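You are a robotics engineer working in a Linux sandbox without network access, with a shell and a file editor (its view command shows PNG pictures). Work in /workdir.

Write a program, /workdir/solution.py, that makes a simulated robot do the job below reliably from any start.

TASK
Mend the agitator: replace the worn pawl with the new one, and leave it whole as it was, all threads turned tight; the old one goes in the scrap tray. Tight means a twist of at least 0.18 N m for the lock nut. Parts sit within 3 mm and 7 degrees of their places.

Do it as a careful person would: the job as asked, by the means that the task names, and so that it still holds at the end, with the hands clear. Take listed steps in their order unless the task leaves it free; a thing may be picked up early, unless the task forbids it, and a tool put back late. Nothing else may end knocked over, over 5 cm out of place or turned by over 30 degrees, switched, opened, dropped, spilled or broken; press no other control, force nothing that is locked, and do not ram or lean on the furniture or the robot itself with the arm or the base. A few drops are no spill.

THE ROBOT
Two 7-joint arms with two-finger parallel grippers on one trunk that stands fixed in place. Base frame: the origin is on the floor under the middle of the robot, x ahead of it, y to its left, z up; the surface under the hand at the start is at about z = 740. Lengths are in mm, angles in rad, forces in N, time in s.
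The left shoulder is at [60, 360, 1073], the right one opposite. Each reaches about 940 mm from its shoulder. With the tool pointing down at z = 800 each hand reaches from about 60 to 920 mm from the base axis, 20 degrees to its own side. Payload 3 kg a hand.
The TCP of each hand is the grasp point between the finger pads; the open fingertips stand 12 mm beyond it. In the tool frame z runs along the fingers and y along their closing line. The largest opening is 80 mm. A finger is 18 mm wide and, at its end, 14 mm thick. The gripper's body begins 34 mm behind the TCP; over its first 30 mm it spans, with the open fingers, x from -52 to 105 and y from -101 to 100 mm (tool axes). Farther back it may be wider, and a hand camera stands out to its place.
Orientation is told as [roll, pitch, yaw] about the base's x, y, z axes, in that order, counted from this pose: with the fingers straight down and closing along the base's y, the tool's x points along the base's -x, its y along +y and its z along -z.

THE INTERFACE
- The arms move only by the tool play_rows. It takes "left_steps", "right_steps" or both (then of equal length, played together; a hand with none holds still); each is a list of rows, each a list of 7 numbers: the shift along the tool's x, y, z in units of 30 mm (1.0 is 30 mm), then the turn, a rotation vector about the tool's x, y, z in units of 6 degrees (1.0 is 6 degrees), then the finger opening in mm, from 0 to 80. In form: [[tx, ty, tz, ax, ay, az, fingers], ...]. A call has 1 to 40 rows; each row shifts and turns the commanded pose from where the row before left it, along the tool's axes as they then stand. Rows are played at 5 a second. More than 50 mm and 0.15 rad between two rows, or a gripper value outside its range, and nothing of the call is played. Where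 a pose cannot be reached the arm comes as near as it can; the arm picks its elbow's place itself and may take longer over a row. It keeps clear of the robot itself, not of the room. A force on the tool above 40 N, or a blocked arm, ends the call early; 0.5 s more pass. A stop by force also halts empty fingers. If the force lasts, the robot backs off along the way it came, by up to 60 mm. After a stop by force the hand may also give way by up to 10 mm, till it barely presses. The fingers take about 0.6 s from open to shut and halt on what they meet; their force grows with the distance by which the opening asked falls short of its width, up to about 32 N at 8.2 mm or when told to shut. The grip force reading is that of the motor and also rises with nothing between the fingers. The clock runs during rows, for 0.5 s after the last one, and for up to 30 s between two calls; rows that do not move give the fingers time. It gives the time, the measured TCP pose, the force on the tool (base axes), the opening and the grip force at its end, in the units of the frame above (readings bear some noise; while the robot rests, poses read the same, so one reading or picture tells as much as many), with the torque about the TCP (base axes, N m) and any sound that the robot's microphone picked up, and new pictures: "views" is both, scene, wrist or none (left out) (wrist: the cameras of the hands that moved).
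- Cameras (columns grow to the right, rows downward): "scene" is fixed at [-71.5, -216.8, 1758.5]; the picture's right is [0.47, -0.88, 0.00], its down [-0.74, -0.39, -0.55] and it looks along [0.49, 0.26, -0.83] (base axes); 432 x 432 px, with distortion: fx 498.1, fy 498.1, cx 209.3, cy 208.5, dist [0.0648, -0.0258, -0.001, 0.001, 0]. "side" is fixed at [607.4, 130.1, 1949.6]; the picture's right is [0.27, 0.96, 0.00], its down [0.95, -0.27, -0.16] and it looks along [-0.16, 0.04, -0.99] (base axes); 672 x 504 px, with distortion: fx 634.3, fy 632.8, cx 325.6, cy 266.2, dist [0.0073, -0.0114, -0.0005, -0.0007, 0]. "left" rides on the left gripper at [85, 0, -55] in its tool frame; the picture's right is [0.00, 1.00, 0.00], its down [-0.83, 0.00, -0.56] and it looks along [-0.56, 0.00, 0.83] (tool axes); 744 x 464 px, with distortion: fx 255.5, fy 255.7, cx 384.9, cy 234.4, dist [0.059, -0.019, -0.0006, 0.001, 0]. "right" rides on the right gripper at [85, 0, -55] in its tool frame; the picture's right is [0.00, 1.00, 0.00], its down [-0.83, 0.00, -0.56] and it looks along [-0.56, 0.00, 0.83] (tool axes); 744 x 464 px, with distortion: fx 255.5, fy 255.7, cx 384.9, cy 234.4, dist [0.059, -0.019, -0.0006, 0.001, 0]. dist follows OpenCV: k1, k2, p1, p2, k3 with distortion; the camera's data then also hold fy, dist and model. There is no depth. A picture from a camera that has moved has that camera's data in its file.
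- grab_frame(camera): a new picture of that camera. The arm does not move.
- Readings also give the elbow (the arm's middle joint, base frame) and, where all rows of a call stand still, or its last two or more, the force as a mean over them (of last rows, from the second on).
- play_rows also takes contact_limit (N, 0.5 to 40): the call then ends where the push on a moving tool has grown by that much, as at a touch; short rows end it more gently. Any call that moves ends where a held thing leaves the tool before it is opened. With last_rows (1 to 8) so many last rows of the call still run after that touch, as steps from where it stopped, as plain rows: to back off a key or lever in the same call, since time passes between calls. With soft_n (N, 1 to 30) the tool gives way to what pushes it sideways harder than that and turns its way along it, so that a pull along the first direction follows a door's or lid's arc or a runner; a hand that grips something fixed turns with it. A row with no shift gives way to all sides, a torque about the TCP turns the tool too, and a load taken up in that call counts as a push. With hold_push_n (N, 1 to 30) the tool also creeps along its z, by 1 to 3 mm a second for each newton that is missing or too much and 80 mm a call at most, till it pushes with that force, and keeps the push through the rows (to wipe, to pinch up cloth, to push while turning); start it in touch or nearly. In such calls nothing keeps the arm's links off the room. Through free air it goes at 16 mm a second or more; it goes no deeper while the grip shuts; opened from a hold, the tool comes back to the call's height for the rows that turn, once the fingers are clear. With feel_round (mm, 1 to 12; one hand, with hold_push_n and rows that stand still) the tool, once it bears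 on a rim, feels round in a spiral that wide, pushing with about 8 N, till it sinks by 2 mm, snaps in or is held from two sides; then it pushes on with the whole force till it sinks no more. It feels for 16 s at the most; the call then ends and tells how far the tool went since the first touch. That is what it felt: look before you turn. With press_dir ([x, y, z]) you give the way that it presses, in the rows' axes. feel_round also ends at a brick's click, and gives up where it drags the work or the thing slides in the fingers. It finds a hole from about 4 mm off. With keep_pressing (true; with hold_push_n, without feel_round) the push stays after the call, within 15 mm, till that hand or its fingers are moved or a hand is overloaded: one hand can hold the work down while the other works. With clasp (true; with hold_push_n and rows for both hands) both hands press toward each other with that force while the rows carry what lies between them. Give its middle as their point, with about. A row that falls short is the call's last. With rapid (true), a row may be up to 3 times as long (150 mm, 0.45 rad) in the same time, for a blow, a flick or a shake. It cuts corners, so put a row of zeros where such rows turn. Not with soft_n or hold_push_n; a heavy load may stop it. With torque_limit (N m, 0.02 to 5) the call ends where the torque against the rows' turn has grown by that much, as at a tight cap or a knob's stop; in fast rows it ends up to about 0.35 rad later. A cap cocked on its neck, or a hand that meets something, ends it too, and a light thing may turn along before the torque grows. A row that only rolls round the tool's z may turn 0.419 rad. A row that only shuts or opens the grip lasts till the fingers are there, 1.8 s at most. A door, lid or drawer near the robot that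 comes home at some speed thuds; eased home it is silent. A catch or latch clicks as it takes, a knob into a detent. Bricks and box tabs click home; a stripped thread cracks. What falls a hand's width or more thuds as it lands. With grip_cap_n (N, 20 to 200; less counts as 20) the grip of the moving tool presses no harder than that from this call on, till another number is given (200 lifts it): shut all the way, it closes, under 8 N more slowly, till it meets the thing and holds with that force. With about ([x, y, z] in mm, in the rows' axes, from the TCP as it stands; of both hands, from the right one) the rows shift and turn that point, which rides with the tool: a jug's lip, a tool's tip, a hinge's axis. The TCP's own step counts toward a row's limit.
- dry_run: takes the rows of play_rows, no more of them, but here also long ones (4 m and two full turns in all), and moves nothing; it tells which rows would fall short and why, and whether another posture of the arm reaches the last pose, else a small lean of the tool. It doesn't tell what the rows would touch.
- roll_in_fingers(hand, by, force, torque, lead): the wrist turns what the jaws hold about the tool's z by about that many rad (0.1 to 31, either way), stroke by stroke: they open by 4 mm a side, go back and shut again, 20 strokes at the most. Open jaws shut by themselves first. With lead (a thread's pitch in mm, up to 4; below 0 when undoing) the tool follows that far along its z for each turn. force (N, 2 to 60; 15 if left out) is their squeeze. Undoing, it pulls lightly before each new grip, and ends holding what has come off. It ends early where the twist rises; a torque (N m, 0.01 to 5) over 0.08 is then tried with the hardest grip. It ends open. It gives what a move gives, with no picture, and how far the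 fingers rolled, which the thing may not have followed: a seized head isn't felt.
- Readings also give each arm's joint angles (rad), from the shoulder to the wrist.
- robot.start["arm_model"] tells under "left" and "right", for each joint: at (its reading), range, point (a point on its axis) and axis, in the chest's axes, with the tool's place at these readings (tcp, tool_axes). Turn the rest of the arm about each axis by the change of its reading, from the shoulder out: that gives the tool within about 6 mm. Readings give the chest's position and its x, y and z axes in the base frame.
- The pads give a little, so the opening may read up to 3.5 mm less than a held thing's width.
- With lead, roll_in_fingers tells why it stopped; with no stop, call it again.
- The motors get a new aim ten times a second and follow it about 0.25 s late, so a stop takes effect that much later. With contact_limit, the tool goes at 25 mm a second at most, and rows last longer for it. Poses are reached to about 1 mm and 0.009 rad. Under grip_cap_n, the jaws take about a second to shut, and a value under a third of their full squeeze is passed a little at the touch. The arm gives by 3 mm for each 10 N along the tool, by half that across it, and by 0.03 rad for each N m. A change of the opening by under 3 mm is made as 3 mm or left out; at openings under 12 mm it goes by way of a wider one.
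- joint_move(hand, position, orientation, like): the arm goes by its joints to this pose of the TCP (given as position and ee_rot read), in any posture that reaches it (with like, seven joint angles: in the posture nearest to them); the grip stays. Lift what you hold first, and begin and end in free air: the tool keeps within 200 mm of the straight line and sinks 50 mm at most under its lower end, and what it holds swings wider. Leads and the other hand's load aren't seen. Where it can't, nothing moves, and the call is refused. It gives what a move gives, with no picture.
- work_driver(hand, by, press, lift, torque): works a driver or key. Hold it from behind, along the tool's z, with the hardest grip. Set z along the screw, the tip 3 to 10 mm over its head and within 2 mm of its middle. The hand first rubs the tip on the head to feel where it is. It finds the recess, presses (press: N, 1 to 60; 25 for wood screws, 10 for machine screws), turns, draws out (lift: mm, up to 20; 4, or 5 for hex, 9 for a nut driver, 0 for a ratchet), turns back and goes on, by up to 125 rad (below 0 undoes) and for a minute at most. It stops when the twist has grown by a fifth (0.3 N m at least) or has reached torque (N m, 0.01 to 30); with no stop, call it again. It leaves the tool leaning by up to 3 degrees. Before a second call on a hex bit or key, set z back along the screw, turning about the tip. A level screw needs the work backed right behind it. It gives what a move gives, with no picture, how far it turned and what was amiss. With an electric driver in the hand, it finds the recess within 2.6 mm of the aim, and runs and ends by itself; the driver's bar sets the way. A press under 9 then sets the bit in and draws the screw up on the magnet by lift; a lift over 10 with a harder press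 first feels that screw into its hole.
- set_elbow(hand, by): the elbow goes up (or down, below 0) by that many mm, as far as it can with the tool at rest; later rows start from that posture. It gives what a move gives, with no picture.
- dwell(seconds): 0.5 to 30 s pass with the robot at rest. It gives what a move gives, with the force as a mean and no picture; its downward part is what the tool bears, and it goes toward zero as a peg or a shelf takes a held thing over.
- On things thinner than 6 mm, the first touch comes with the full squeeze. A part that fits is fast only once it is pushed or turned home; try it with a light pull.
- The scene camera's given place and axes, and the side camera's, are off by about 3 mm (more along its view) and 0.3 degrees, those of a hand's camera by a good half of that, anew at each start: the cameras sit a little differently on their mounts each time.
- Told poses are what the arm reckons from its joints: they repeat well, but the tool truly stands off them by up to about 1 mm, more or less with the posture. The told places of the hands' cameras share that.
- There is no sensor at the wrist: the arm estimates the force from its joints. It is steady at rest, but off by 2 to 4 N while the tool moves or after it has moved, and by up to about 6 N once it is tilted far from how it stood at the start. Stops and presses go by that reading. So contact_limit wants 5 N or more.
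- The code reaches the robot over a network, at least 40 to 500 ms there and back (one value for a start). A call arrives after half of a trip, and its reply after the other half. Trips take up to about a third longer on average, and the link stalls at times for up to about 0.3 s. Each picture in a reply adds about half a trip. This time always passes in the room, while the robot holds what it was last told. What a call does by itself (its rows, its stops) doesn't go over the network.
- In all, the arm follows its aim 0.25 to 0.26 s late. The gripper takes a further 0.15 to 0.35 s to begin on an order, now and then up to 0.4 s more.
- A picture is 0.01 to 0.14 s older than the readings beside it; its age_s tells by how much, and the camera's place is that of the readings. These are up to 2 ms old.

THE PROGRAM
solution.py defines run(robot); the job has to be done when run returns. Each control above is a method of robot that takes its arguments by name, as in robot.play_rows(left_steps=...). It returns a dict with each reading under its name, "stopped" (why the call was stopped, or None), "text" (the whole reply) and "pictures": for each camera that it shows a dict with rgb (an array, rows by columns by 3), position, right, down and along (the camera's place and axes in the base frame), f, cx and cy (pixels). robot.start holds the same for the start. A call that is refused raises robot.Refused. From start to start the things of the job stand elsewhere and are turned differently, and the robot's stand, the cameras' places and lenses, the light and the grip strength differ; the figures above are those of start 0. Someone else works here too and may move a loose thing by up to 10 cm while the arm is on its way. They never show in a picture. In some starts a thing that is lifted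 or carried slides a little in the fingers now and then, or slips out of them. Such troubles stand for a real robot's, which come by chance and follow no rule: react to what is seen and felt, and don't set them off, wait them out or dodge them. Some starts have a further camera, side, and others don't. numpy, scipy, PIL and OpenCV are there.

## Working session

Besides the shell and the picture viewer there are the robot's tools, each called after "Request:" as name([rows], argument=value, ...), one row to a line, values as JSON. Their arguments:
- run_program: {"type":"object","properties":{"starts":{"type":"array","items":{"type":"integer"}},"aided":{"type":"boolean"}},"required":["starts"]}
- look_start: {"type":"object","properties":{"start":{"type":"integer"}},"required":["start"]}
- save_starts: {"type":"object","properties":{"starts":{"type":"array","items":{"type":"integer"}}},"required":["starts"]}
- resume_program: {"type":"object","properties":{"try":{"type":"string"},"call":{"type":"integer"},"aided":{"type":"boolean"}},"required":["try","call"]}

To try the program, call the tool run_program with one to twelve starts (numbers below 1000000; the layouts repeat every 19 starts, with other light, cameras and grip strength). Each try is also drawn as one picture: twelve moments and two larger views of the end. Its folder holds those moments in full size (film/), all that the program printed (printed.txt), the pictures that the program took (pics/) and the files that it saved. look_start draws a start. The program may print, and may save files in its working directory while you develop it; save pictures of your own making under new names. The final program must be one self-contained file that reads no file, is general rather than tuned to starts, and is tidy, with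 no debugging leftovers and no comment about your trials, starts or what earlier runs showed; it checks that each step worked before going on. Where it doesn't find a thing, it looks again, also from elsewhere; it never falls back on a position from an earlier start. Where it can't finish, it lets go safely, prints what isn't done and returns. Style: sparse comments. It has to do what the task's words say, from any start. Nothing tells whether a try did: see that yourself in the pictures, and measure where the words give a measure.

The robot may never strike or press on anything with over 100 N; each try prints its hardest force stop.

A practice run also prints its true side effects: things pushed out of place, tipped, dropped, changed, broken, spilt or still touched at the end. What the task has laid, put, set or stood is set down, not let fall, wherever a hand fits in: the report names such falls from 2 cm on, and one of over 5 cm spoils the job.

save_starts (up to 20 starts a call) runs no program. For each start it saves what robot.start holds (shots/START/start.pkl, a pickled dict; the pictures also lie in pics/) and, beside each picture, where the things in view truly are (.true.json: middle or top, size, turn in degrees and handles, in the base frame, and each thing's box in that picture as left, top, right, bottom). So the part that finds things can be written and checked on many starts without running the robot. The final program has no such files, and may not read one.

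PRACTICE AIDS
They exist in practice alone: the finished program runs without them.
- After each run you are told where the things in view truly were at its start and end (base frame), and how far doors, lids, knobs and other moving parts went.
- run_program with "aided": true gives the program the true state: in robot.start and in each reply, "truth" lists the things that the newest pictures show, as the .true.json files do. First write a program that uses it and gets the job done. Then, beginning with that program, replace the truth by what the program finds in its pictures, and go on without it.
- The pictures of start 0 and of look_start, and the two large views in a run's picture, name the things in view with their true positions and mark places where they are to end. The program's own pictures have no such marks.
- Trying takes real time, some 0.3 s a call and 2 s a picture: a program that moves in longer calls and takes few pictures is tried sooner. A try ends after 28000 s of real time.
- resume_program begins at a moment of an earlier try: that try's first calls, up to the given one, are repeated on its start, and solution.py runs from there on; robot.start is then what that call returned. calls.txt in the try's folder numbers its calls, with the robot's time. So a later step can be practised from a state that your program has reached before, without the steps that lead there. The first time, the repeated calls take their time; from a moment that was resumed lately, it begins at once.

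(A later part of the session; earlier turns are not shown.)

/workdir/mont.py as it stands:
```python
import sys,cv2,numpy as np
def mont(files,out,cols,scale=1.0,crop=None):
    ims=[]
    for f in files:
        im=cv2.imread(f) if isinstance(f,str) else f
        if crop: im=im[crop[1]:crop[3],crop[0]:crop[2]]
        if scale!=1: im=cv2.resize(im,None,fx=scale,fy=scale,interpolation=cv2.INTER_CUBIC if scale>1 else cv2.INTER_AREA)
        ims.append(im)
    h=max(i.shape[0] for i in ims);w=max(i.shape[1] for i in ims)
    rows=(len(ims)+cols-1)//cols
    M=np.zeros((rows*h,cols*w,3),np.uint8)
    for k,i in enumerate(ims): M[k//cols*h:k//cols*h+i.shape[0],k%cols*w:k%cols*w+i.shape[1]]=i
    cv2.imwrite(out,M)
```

View /workdir/v/scenes.png

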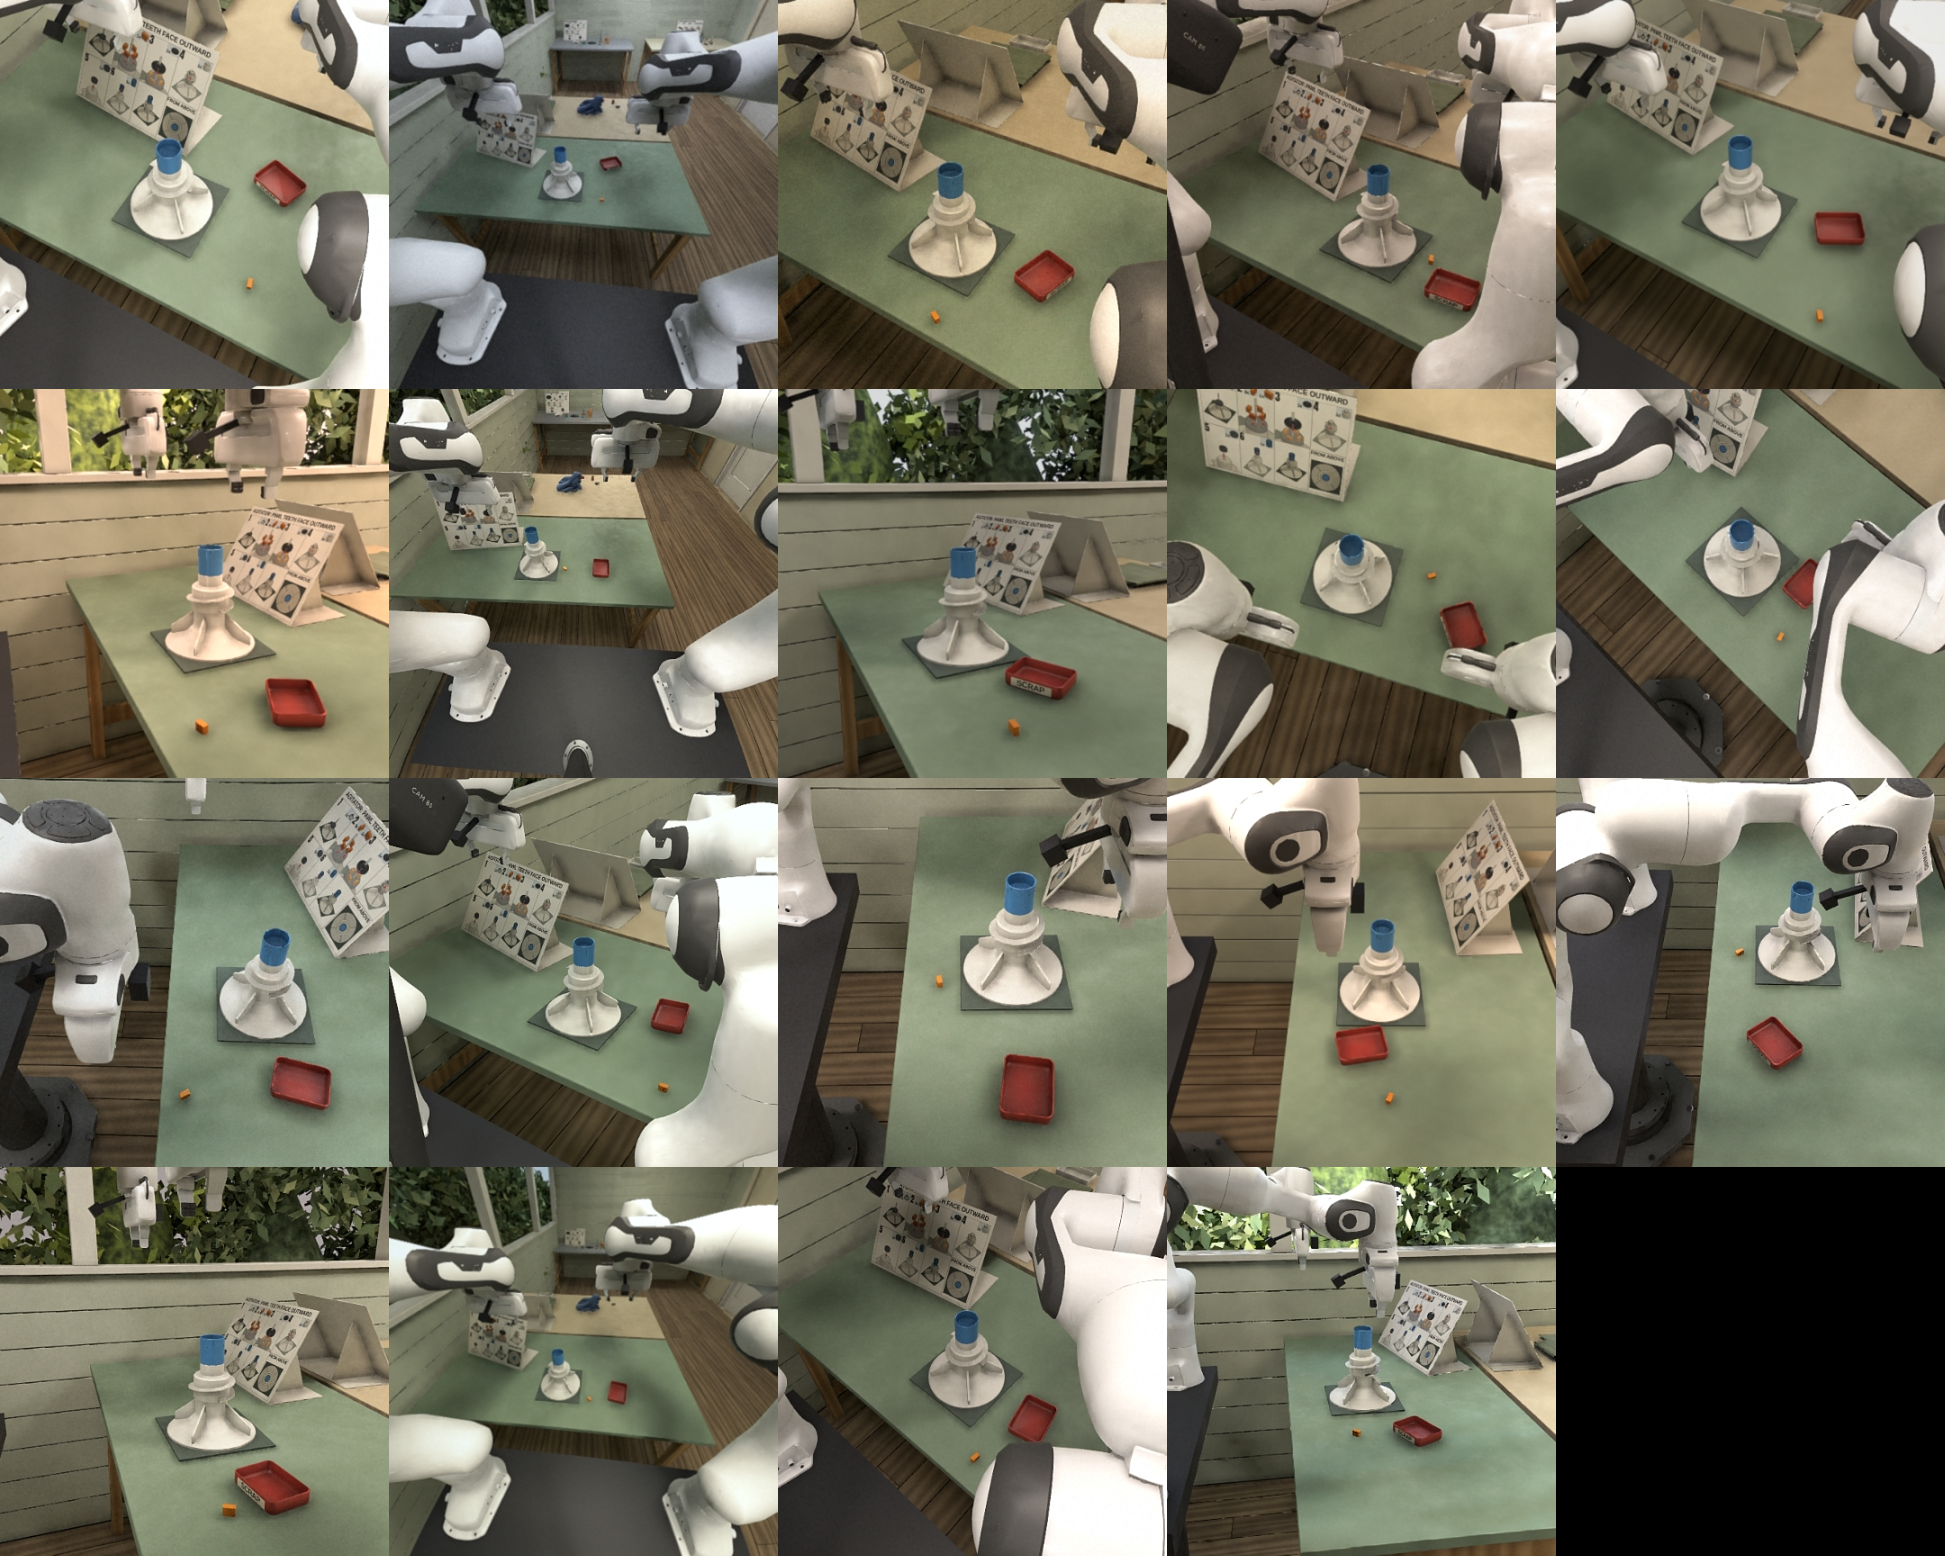

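View /workdir/v/lefts.png

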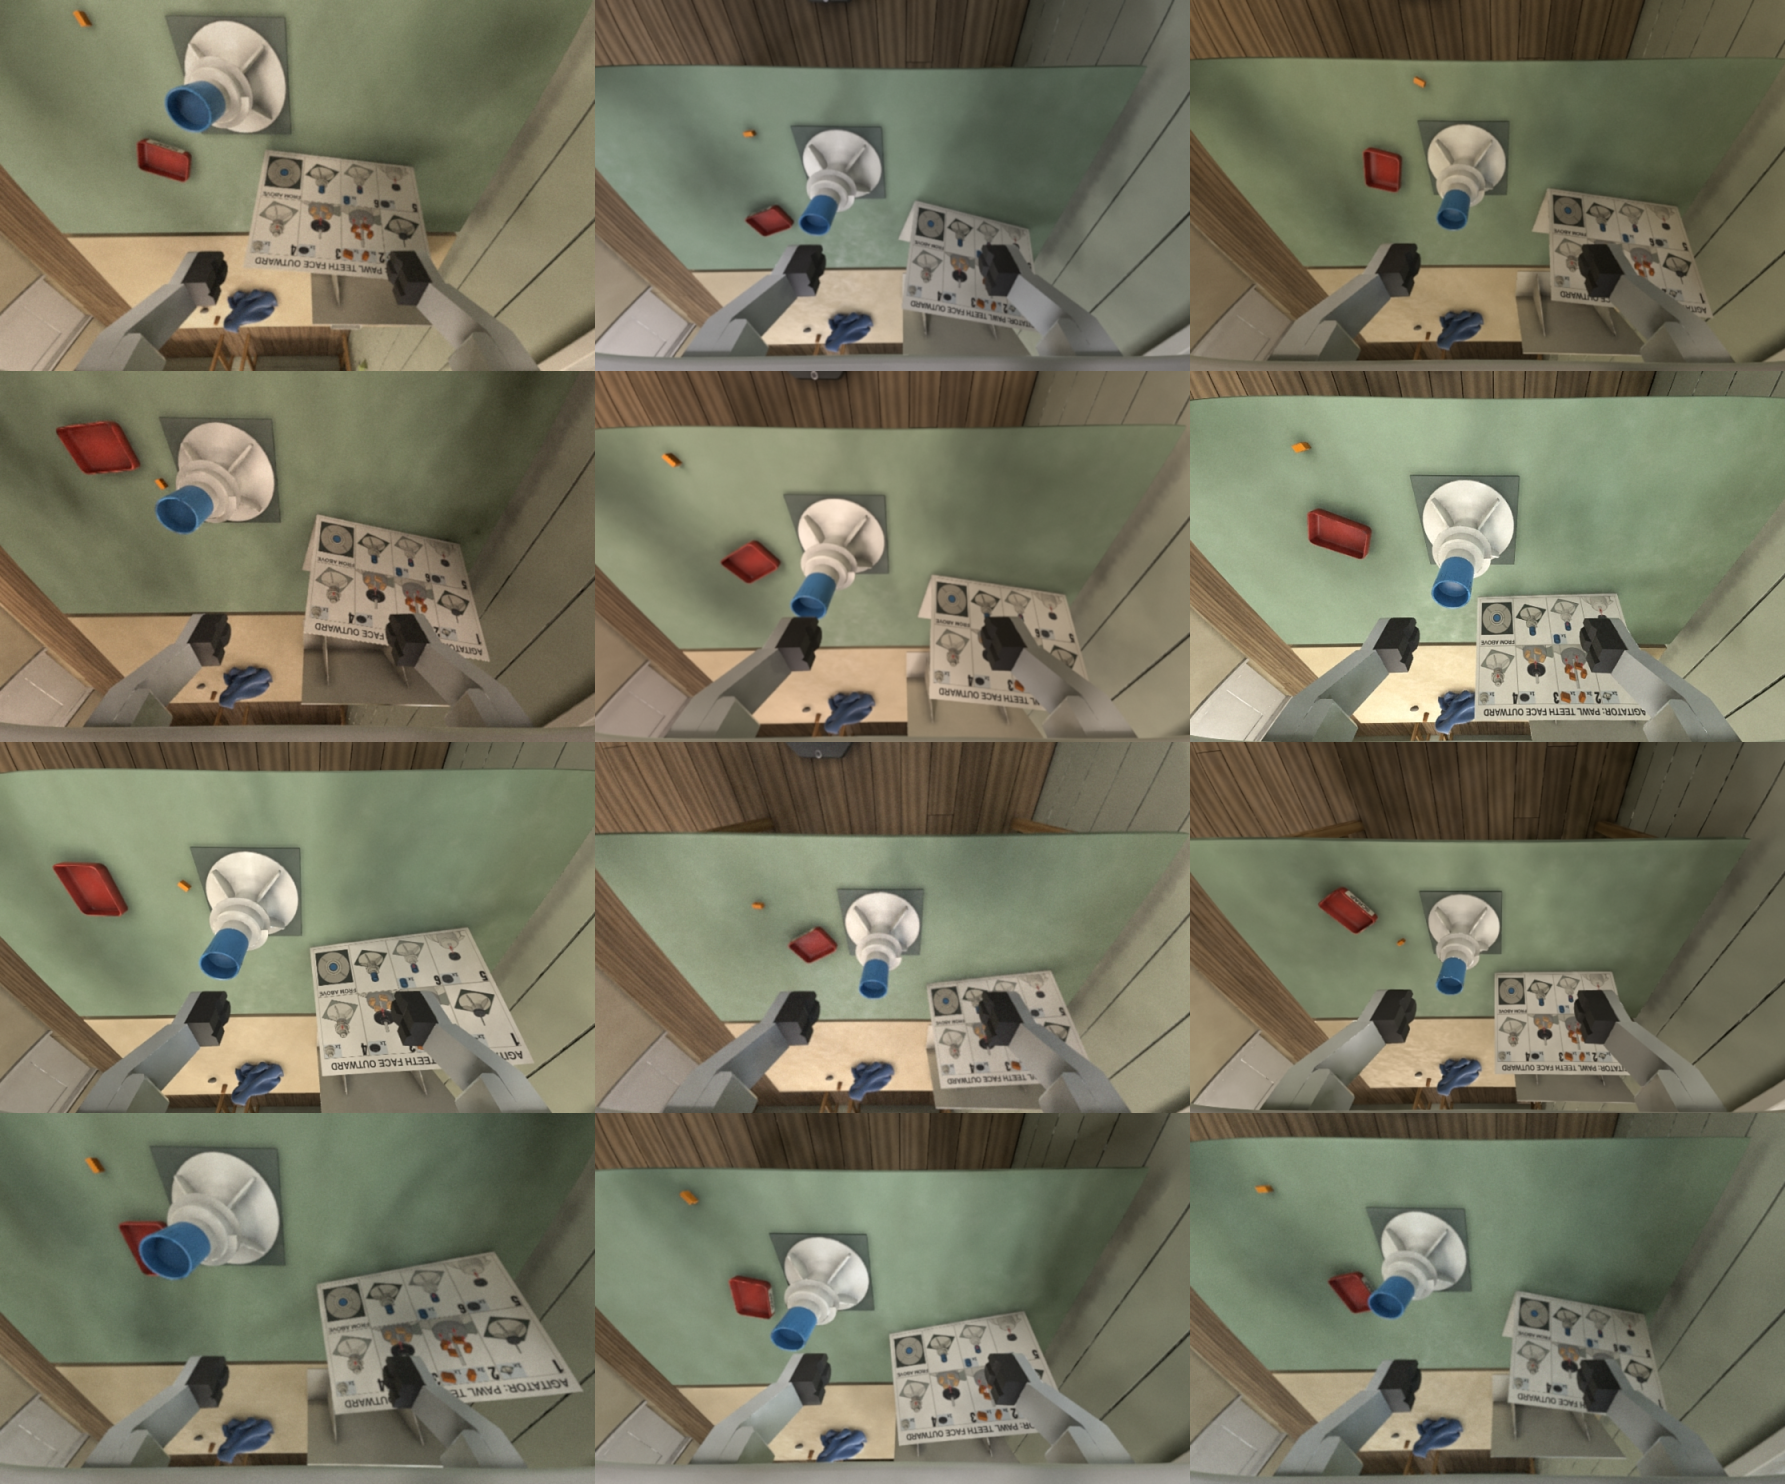

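```bash
cd /workdir; cat > lib0.py <<'E'
import numpy as np, cv2, pickle, json
from scipy.spatial.transform import Rotation as Rot
R0=np.diag([-1.,1,-1])
def rot(rpy): return Rot.from_euler('xyz',rpy).as_matrix()@R0
def down(yaw=0,pitch=0,roll=0): return rot(np.radians([roll,pitch,yaw]))
class Arm:
    def __init__(s,robot,side):
        s.robot,s.side=robot,side; s.n=0
        s.take(robot.start); s.grip=s.width; s.cp,s.cR=s.p.copy(),s.R.copy()
    def take(s,r):
        h=s.side; s.r=r
        s.p=np.array(r[h+'_position'],float); s.R=rot(r[h+'_ee_rot']); s.width=r[h+'_gripper_width']
        s.force=np.array(r[h+'_force']); s.moment=np.array(r[h+'_moment']); s.q=r[h+'_joint angles']
        return r
    def log(s,tag,full=False):
        r=s.r;h=s.side
        print(tag,'t',r['t'],'p',s.p,'rot',np.round(np.degrees(r[h+'_ee_rot']),1),'F',s.force,'M',s.moment,'w',s.width,'g',r[h+'_grasp_force'],'q',s.q,'stop',r['stopped'])
        if full: print('\n'.join('   | '+l for l in r['text'].split('\n') if not l.startswith(('left_','right_','chest','t:'))))
    def rows(s,p,R,grip,step,turn,p0=None,R0_=None):
        p0=s.p if p0 is None else p0; Ra=s.R if R0_ is None else R0_
        rv=Rot.from_matrix(Ra.T@R).as_rotvec(); d=p-p0
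        n=max(1,int(np.ceil(max(np.linalg.norm(d)/step,np.linalg.norm(rv)/turn))))
        out=[]
        for i in range(n):
            Ri=Ra@Rot.from_rotvec(rv*i/n).as_matrix()
            out.append([*(Ri.T@d/n/30),*(np.degrees(rv/n)/6),grip])
        return [[float(x) for x in r] for r in out]
    def play(s,rows,**kw):
        for i in range(0,len(rows),40):
            r=s.take(s.robot.play_rows(**{s.side+'_steps':rows[i:i+40]},**kw))
            if r['stopped']: break
        return r
    def go(s,p=None,R=None,grip=None,step=40,turn=.14,**kw):
        p=s.p if p is None else np.array(p,float); R=s.R if R is None else R
        if grip is not None: s.grip=grip
        return s.play(s.rows(p,R,s.grip,step,turn),**kw)
    def fingers(s,g,n=1,**kw):
        s.grip=g
        return s.play([[0,0,0,0,0,0,g]]*n,**kw)
    def snap(s,name,cam=None):
        cam=cam or s.side
        r=s.robot.grab_frame(camera=cam); pic=r['pictures'][cam]
        cv2.imwrite(name+'.png',pic['rgb'][:,:,::-1]); pickle.dump(dict(pic=pic,p=s.p,R=s.R,truth=r.get('truth')),open(name+'.pkl','wb'))
        if r.get('truth'): print(name,[{k:v for k,v in t.items() if k!='box'} for t in (r['truth'] if isinstance(r['truth'],list) else r['truth'].get('things'))])
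        return pic
CAM=np.array([85,0,-55.]); ALONG=np.array([-.5623,0,.827])
def look(target,R,dist): return np.array(target,float)-R@ALONG*dist-R@CAM
E
cat > body.py <<'E'
def run(robot):
    L=Arm(robot,'left')
    print(robot.start.get('truth'))
    for i,(p,R) in enumerate([((540,350,1080),down(0,-10)),((600,280,1040),down(0,-15)),((600,400,1040),down(0,-15)),((600,480,1040),down(0,-15)),((590,480,950),down(0,-20)),((590,380,950),down(0,-20)),((590,300,950),down(0,-20))]):
        L.go(p,R,contact_limit=None) if 0 else L.go(p,R); L.log('go',True); L.snap(f'leaf{i}')
E
cat lib0.py body.py > solution.py
python3 - <<'E'
import pickle,numpy as np,cv2
d=pickle.load(open('/workdir/shots/0/start.pkl','rb'))
def ray(p,u,v):
    K=np.array([[p['f'],0,p['cx']],[0,p['fy'],p['cy']],[0,0,1]])
    x,y=cv2.undistortPoints(np.array([[[u,v]]],float),K,p['dist'])[0,0]
    return x*p['right']+y*p['down']+p['along']
p=d['pictures']['side']
for u,v,z in [(343,374,745),(565,342,745),(358,478,1005),(648,440,1005)]:
    r=ray(p,u,v); print(p['position']+r*(z-p['position'][2])/r[2])
E
```

```text
[622.34626219 159.79488983 745.        ]
[677.69397552 579.64990792 745.        ]
[ 766.25461821  133.91471594 1005.        ]
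[ 828.28052986  551.84991304 1005.        ]
```

Request:
run_program(starts=[0], aided=true)

```text
start 0: the program ran to its end; ended at 11 s after 14 calls; force stops 0; side effects: none; picture: runs/002_start0/film.png
truly, at the start (base frame, mm): new pawl middle [352.0, -161.0, 748.0], turned -77.0 degrees; agitator auger middle [460.0, 110.0, 883.0], turned -90.0 degrees; softener cap middle [460.0, 110.0, 952.0], turned -90.0 degrees; scrap tray top [649.0, -118.0, 744.0], turned -112.0 degrees; scrap tray middle [649.0, -118.0, 754.0], turned -112.0 degrees
truly, at the end (base frame, mm): new pawl middle [352.0, -161.0, 748.0], turned -77.0 degrees; agitator auger middle [460.0, 110.0, 883.0], turned -90.0 degrees; softener cap middle [460.0, 110.0, 952.0], turned -90.0 degrees; scrap tray top [649.0, -118.0, 744.0], turned -112.0 degrees; leaflet middle [740.0, 348.0, 873.0], turned -98.0 degrees; agitator base middle [460.0, 110.0, 847.0], turned -90.0 degrees; scrap tray middle [649.0, -118.0, 754.0], turned -112.0 degrees
.0, 110.0, 847.0], 'size': [230.0, 230.0, 213.0], 'yaw': -90.0, 'tilt': 0, 'foot_top_z': [740.0, 953.0]}]
go t 8.8 p [590.7 380.1 950.6] rot [  0.  -20.2   0.2] F [-0.8  1.5  0.2] M [-0.19  0.07  0.14] w 80.0 g 0.0 q [0.019, 0.033, -0.054, 2.512, 0.049, 0.244, -0.075] stop None
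   | left joints allow a turn about the tool's z of: [3.491, -2.094]
leaf5 [{'name': 'new pawl', 'centre': [352.0, -161.0, 748.0], 'size': [12.0, 22.0, 17.0], 'yaw': -77.0, 'tilt': 0, 'foot_top_z': [740.0, 757.0]}, {'name': 'agitator auger', 'centre': [460.0, 110.0, 883.0], 'size': [112.0, 112.0, 92.0], 'yaw': -90.0, 'tilt': 0, 'foot_top_z': [837.0, 929.0]}, {'name': 'softener cap', 'centre': [460.0, 110.0, 952.0], 'size': [58.0, 56.0, 61.0], 'yaw': -90.0, 'tilt': 0, 'foot_top_z': [921.0, 982.0]}, {'name': 'scrap tray', 'top': [649.0, -118.0, 744.0], 'size': [106.0, 76.0], 'yaw': -112.0}, {'name': 'leaflet', 'centre': [740.0, 348.0, 873.0], 'size': [420.0, 193.0, 265.0], 'yaw': -98.0, 'tilt': 0, 'foot_top_z': [740.0, 1005.0]}, {'name': 'agitator base', 'centre': [460.0, 110.0, 847.0], 'size': [230.0, 230.0, 213.0], 'yaw': -90.0, 'tilt': 0, 'foot_top_z': [740.0, 953.0]}, {'name': 'scrap tray', 'centre': [649.0, -118.0, 754.0], 'size': [120.0, 90.0, 28.0], 'yaw': -112.0, 'tilt': 0, 'foot_top_z': [740.0, 768.0]}]
go t 10.8 p [588.9 300.5 950.5] rot [ -0.2 -19.8  -0.3] F [-0.1 -0.3  0. ] M [0.06 0.13 0.1 ] w 80.0 g 0.0 q [0.108, 0.038, -0.003, 2.501, -0.117, 0.26, 0.208] stop None
   | left joints allow a turn about the tool's z of: [3.84, -1.745]
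leaf6 [{'name': 'new pawl', 'centre': [352.0, -161.0, 748.0], 'size': [12.0, 22.0, 17.0], 'yaw': -77.0, 'tilt': 0, 'foot_top_z': [740.0, 757.0]}, {'name': 'agitator auger', 'centre': [460.0, 110.0, 883.0], 'size': [112.0, 112.0, 92.0], 'yaw': -90.0, 'tilt': 0, 'foot_top_z': [837.0, 929.0]}, {'name': 'softener cap', 'centre': [460.0, 110.0, 952.0], 'size': [58.0, 56.0, 61.0], 'yaw': -90.0, 'tilt': 0, 'foot_top_z': [921.0, 982.0]}, {'name': 'scrap tray', 'top': [649.0, -118.0, 744.0], 'size': [106.0, 76.0], 'yaw': -112.0}, {'name': 'leaflet', 'centre': [740.0, 348.0, 873.0], 'size': [420.0, 193.0, 265.0], 'yaw': -98.0, 'tilt': 0, 'foot_top_z': [740.0, 1005.0]}, {'name': 'agitator base', 'centre': [460.0, 110.0, 847.0], 'size': [230.0, 230.0, 213.0], 'yaw': -90.0, 'tilt': 0, 'foot_top_z': [740.0, 953.0]}, {'name': 'scrap tray', 'centre': [649.0, -118.0, 754.0], 'size': [120.0, 90.0, 28.0], 'yaw': -112.0, 'tilt': 0, 'foot_top_z': [740.0, 768.0]}]
```

```bash
cd /workdir; ls runs/002_start0 runs/002_start0/*/; cat runs/002_start0/calls.txt; grep -v ^leaf runs/002_start0/printed.txt | cut -c1-300; ls; python3 -c "
from mont import *
import glob
f=sorted(glob.glob('runs/002_start0/**/leaf*.png',recursive=True)); print(f)
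mont([cv2.imread(x)[::-1,::-1] for x in f],'v/leaf.png',2,1.2)"
```

```text
runs/002_start0:
calls.txt
film
film.png
leaf0.pkl
leaf0.png
leaf1.pkl
leaf1.png
leaf2.pkl
leaf2.png
leaf3.pkl
leaf3.png
leaf4.pkl
leaf4.png
leaf5.pkl
leaf5.png
leaf6.pkl
leaf6.png
pics
printed.txt
solution.py

runs/002_start0/film/:
00_0s.png
01_0s.png
02_0s.png
03_6s.png
04_6s.png
05_6s.png
06_6s.png
07_6s.png
08_6s.png
09_11s.png
10_11s.png
11_11s.png

runs/002_start0/pics/:
000_left.json
000_left.png
000_right.json
000_right.png
000_scene.json
000_scene.png
000_side.json
000_side.png
002_left.json
002_left.png
004_left.json
004_left.png
006_left.json
006_left.png
009_left.json
009_left.png
011_left.json
011_left.png
013_left.json
013_left.png
015_left.json
015_left.png
1 1.7 s play_rows
2 1.7 s grab_frame
3 2.9 s play_rows
4 3.0 s grab_frame
5 4.4 s play_rows
6 4.5 s grab_frame
7 6.3 s play_rows
8 6.4 s grab_frame
9 7.6 s play_rows
10 7.6 s grab_frame
11 8.8 s play_rows
12 8.9 s grab_frame
13 10.8 s play_rows
14 10.9 s grab_frame
[{'name': 'new pawl', 'centre': [352.0, -161.0, 748.0], 'size': [12.0, 22.0, 17.0], 'yaw': -77.0, 'tilt': 0, 'foot_top_z': [740.0, 757.0]}, {'name': 'agitator auger', 'centre': [460.0, 110.0, 883.0], 'size': [112.0, 112.0, 92.0], 'yaw': -90.0, 'tilt': 0, 'foot_top_z': [837.0, 929.0]}, {'name': 'soft
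go t 1.7 p [ 540.2  350.8 1080. ] rot [ 0.  -9.8 -0.2] F [-1.1 -1.4  1.3] M [ 0.05 -0.03  0.24] w 80.0 g 0.1 q [0.007, -0.293, 0.012, 2.414, 0.002, 0.85, 0.016] stop None
   | left joints allow a turn about the tool's z of: [3.84, -2.094]
go t 2.9 p [ 600.5  279.7 1040.4] rot [ -0.1 -15.1   0.3] F [-0.7 -0.8  0.8] M [ 0.03 -0.05  0.08] w 80.0 g 0.1 q [0.045, -0.079, 0.108, 2.327, -0.054, 0.634, 0.197] stop None
   | left joints allow a turn about the tool's z of: [3.84, -1.92]
go t 4.4 p [ 600.   400.1 1040.3] rot [  0.1 -14.9   0. ] F [-1.2 -0.8 -1.6] M [ 0.08 -0.13  0.03] w 80.0 g 0.1 q [-0.047, -0.093, -0.03, 2.344, 0.026, 0.63, -0.096] stop None
   | left joints allow a turn about the tool's z of: [3.491, -2.094]
go t 6.3 p [ 600.9  479.7 1040.5] rot [  0.2 -15.4   0. ] F [-1.  -0.8  2. ] M [0.1  0.06 0.11] w 80.0 g 0.1 q [-0.108, -0.058, -0.119, 2.304, 0.084, 0.635, -0.288] stop None
   | left joints allow a turn about the tool's z of: [3.316, -2.269]
go t 7.6 p [588.9 479.9 949.4] rot [  0.2 -19.6  -0.1] F [-2.4 -0.4  0.8] M [-0.06 -0.11  0.22] w 80.0 g 0.0 q [-0.101, 0.068, -0.11, 2.456, 0.26, 0.293, -0.447] stop None
   | left joints allow a turn about the tool's z of: [3.142, -2.618]
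go t 8.8 p [590.7 380.1 950.6] rot [  0.  -20.2   0.2] F [-0.8  1.5  0.2] M [-0.19  0.07  0.14] w 80.0 g 0.0 q [0.019, 0.033, -0.054, 2.512, 0.049, 0.244, -0.075] stop None
   | left joints allow a turn about the tool's z of: [3.491, -2.094]
go t 10.8 p [588.9 300.5 950.5] rot [ -0.2 -19.8  -0.3] F [-0.1 -0.3  0. ] M [0.06 0.13 0.1 ] w 80.0 g 0.0 q [0.108, 0.038, -0.003, 2.501, -0.117, 0.26, 0.208] stop None
   | left joints allow a turn about the tool's z of: [3.84, -1.745]
body.py
lib0.py
mont.py
pics
runs
shots
solution.py
start0
v
['runs/002_start0/leaf0.png', 'runs/002_start0/leaf1.png', 'runs/002_start0/leaf2.png', 'runs/002_start0/leaf3.png', 'runs/002_start0/leaf4.png', 'runs/002_start0/leaf5.png', 'runs/002_start0/leaf6.png']
```

View /workdir/v/leaf.png

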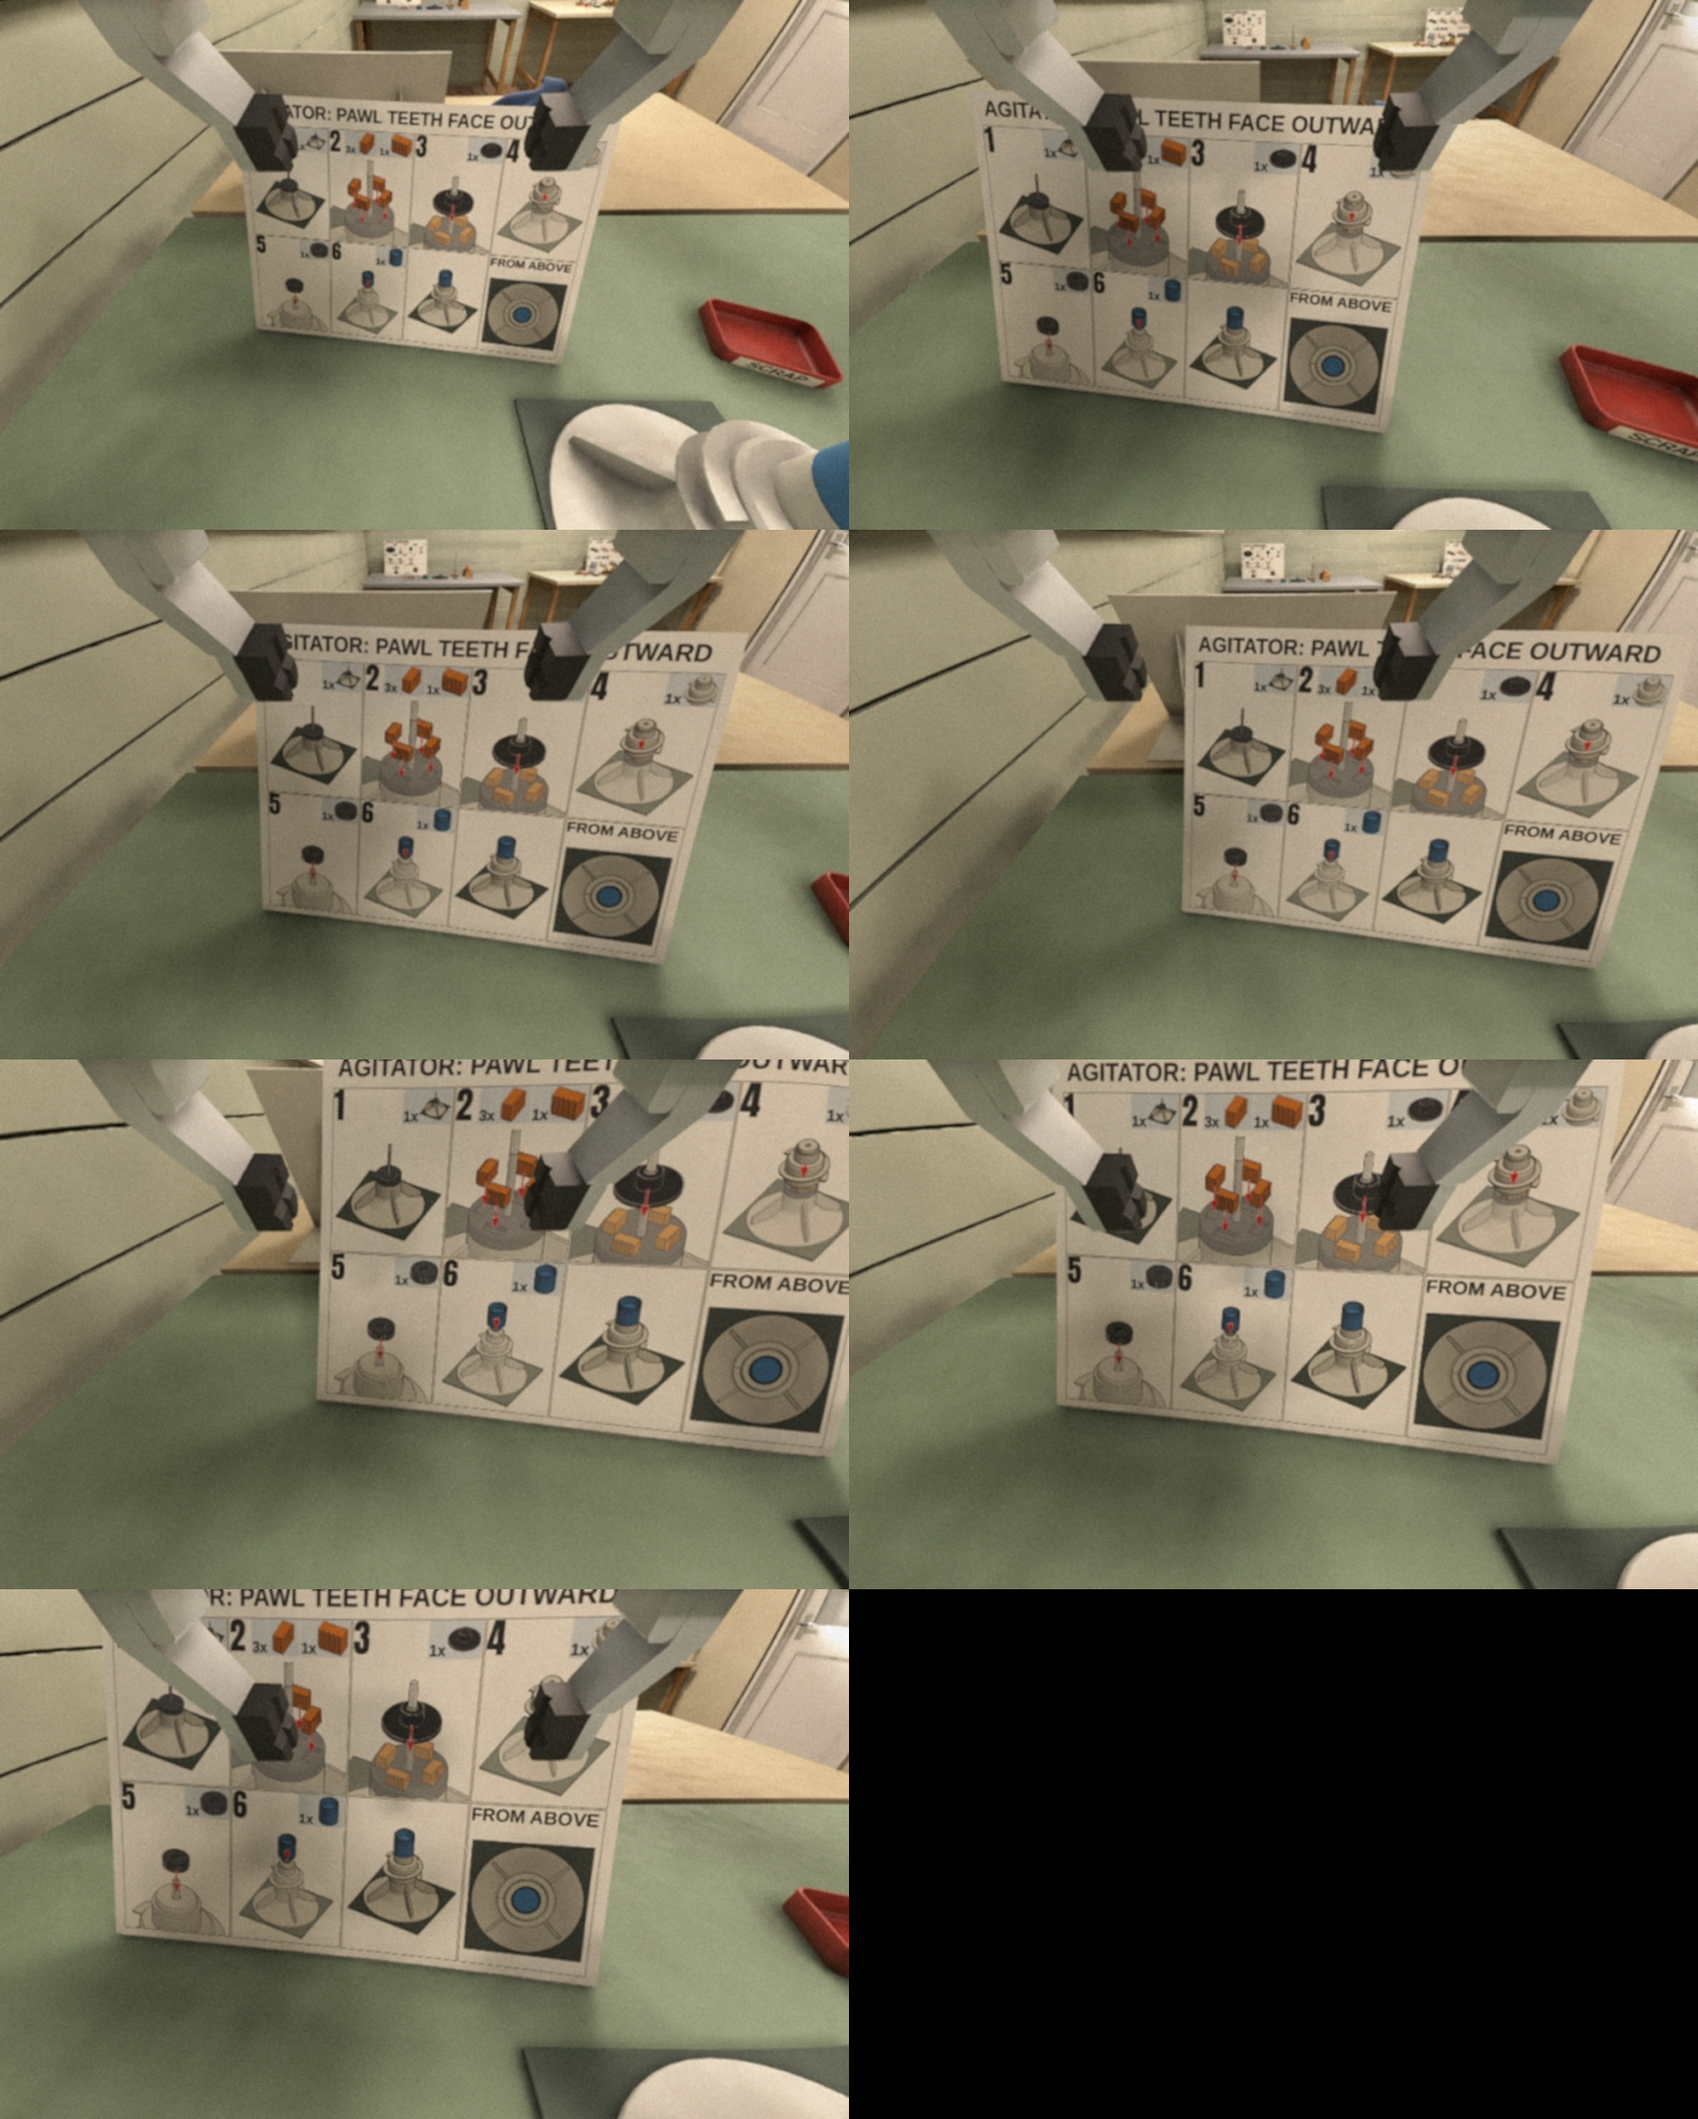

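```bash
cd /workdir; python3 - <<'E'
s=open('lib0.py').read()
s=s.replace("""        if r.get('truth'): print(name,[{k:v for k,v in t.items() if k!='box'} for t in (r['truth'] if isinstance(r['truth'],list) else r['truth'].get('things'))])
""","""        for t in r.get('truth') or []:
            k=str({k:v for k,v in t.items() if k!='box'})
            if k not in SEEN: SEEN.add(k); print('  truth',name,*t.values())
""").replace("class Arm:","SEEN=set()\nclass Arm:")
s=s.replace("'q',s.q,","")
s=s.replace("('left_','right_','chest','t:')","('left_','right_','chest','t:','left joints','right joints')")
open('lib0.py','w').write(s)
E
cat > body.py <<'E'
def run(robot):
    L=Arm(robot,'left')
    A=np.array([460,110,0.])
    def at(z,dx=0,dy=0): return A+[dx,dy,z]
    L.go(at(1050),down()); L.log('above')
    for i in range(2): L.fingers(80); L.log('still')
    for i in range(3): L.go(at(1050),down()); L.log('corr')
    L.snap('a0')
    L.go(at(1010),down()); L.log('above'); L.snap('a1')
    L.go(at(1050,60),down()); L.snap('a2')
    L.go(at(1050,-60),down()); 
    L.go(at(960,-60),down(0,-15)); L.log('side');L.snap('a3')
    L.go(at(900,-100),down(0,-25)); L.log('side');L.snap('a4')
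    L.go(at(1050,-100),down()); 
    L.go(at(1010),down());L.go(at(1010),down())
    L.go(at(965),down(),contact_limit=8); L.log('down',True); L.snap('a5')
    L.fingers(45); L.log('grip',True); L.snap('a6')
    for i in range(6):
        L.play([[0,0,-2/30,0,0,0,45]]*2); L.log('pull',True)
    L.go(at(1040),down(),step=10); L.log('up',True); L.snap('a7'); L.snap('s7','scene')
E
cat lib0.py body.py > solution.py
```

```text
(no output)
```

Request:
run_program(starts=[0], aided=true)

```text
start 0: the program ran to its end; ended at 26 s after 32 calls; force stops 0; side effects: ag cup is still touched; picture: runs/003_start0/film.png
truly, at the start (base frame, mm): new pawl middle [352.0, -161.0, 748.0], turned -77.0 degrees; agitator auger middle [460.0, 110.0, 883.0], turned -90.0 degrees; softener cap middle [460.0, 110.0, 952.0], turned -90.0 degrees; scrap tray top [649.0, -118.0, 744.0], turned -112.0 degrees; scrap tray middle [649.0, -118.0, 754.0], turned -112.0 degrees
truly, at the end (base frame, mm): new pawl middle [352.0, -161.0, 748.0], turned -77.0 degrees; agitator auger middle [460.0, 110.0, 883.0], turned -90.0 degrees; lock nut middle [460.0, 110.0, 937.0], turned -90.0 degrees; softener cap middle [460.0, 110.0, 1026.0], turned -90.0 degrees; scrap tray top [649.0, -118.0, 744.0], turned -112.0 degrees; agitator base middle [460.0, 110.0, 847.0], turned -90.0 degrees; scrap tray middle [649.0, -118.0, 754.0], turned -112.0 degrees; leaflet middle [740.0, 348.0, 873.0], turned -98.0 degrees
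 0.] F [-1.  -0.1  1.2] M [-0.14 -0.01  0.08] w 80.0 g 0.0 stop None
corr t 5.6 p [ 460.1  110.2 1049. ] rot [0. 0. 0.] F [-1.  -0.6  1.3] M [-0.03 -0.02  0.08] w 80.0 g 0.0 stop None
  truth a0 new pawl [352.0, -161.0, 748.0] [12.0, 22.0, 17.0] -77.0 0 [740.0, 757.0]
  truth a0 agitator auger [460.0, 110.0, 883.0] [112.0, 112.0, 92.0] -90.0 0 [837.0, 929.0]
  truth a0 softener cap [460.0, 110.0, 952.0] [58.0, 56.0, 61.0] -90.0 0 [921.0, 982.0]
  truth a0 scrap tray [649.0, -118.0, 744.0] [106.0, 76.0] -112.0
  truth a0 agitator base [460.0, 110.0, 847.0] [230.0, 230.0, 213.0] -90.0 0 [740.0, 953.0]
  truth a0 scrap tray [649.0, -118.0, 754.0] [120.0, 90.0, 28.0] -112.0 0 [740.0, 768.0]
  truth a0 leaflet [740.0, 348.0, 873.0] [420.0, 193.0, 265.0] -98.0 0 [740.0, 1005.0]
above t 6.4 p [ 458.9  108.8 1011.1] rot [ 0.  -0.1  0. ] F [-0.8 -0.5  1.2] M [0.   0.05 0.05] w 80.0 g 0.2 stop None
side t 10.1 p [399.5 110.1 960. ] rot [  0.3 -14.8   0.2] F [-0.1 -0.4  0.6] M [0.   0.1  0.12] w 80.0 g 0.0 stop None
side t 11.2 p [361. 110. 900.] rot [ -0.2 -25.2  -0.1] F [-0.4  1.1  1. ] M [0.   0.12 0.07] w 80.0 g 0.0 stop None
down t 17.1 p [460.5 109.8 965.5] rot [ 0.  -0.3  0. ] F [-1.4 -0.6  1.6] M [ 0.07 -0.02  0.1 ] w 80.0 g 0.0 stop None

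grip t 18.3 p [460.5 110.7 965.7] rot [ 0.1 -0.2  0.1] F [-2.4  2.4  2.4] M [ 0.09 -0.19  0.09] w 57.4 g 32.1 stop None

  truth a6 softener cap [460.0, 110.0, 952.0] [58.0, 56.0, 61.0] -90.0 0 [921.0, 983.0]
pull t 19.4 p [460.5 110.7 965.7] rot [ 0.1 -0.2  0.1] F [ 1.5  1.3 -7.1] M [ 0.03 -0.29  0.09] w 57.4 g 32.1 stop None

pull t 20.3 p [459.8 109.5 973.7] rot [ 0.  -0.2  0. ] F [-1.6  0.4  0.4] M [-0.09 -0.09  0.11] w 57.4 g 31.8 stop None
   | heard: pop
pull t 21.3 p [460.  109.4 977.3] rot [ 0.  -0.3  0. ] F [-2.1 -0.2 -0.3] M [-0.04 -0.1   0.07] w 57.4 g 32.1 stop None

pull t 22.3 p [459.6 109.8 981. ] rot [ 0.  -0.2  0. ] F [-1.7 -0.1 -0.4] M [-0.11 -0.12  0.01] w 57.4 g 31.8 stop None

pull t 23.2 p [459.9 109.6 985.9] rot [-0.1 -0.3  0. ] F [-1.3 -1.3 -1.1] M [0.01 0.03 0.  ] w 57.4 g 32.3 stop None

pull t 24.2 p [459.6 109.7 989.8] rot [ 0.  -0.3  0. ] F [-2.4 -1.6 -1.6] M [ 0.04 -0.1   0.06] w 57.6 g 32.3 stop None

up t 25.9 p [ 460.5  110.2 1039.9] rot [-0.3  0.2  0. ] F [-1.1  0.1  0.3] M [-0.03 -0.08  0.01] w 57.6 g 31.9 stop None

  truth a7 lock nut [460.0, 110.0, 937.0] [30.0, 29.0, 16.0] -90.0 0 [929.0, 945.0]
  truth a7 softener cap [460.0, 110.0, 1026.0] [58.0, 56.0, 61.0] -90.0 0 [995.0, 1057.0]
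```

```bash
cd /workdir; head -7 runs/003_start0/printed.txt; python3 -c "
from mont import *
mont([f'runs/003_start0/a{i}.png' for i in (0,1,3,4,6,7)],'v/a.png',2,1)"
```

```text
above t 1.8 p [ 460.   109.9 1050.3] rot [0.1 0.  0. ] F [-1.5  0.2  1.3] M [-0.13  0.02  0.13] w 80.0 g 0.0 stop None
still t 2.5 p [ 460.1  110.2 1050.2] rot [0. 0. 0.] F [-1.  -0.1  1.2] M [-0.14 -0.03  0.11] w 80.0 g 0.1 stop None
still t 3.3 p [ 460.1  110.2 1050.3] rot [0. 0. 0.] F [-1.1 -0.1  1.2] M [-0.14 -0.02  0.09] w 80.0 g 0.1 stop None
corr t 4.1 p [ 460.1  110.2 1050.3] rot [0. 0. 0.] F [-1.1 -0.1  1.2] M [-0.13 -0.01  0.09] w 80.0 g 0.1 stop None
corr t 4.8 p [ 460.1  110.2 1050.3] rot [0. 0. 0.] F [-1.  -0.1  1.2] M [-0.14 -0.01  0.08] w 80.0 g 0.0 stop None
corr t 5.6 p [ 460.1  110.2 1049. ] rot [0. 0. 0.] F [-1.  -0.6  1.3] M [-0.03 -0.02  0.08] w 80.0 g 0.0 stop None
  truth a0 new pawl [352.0, -161.0, 748.0] [12.0, 22.0, 17.0] -77.0 0 [740.0, 757.0]
```

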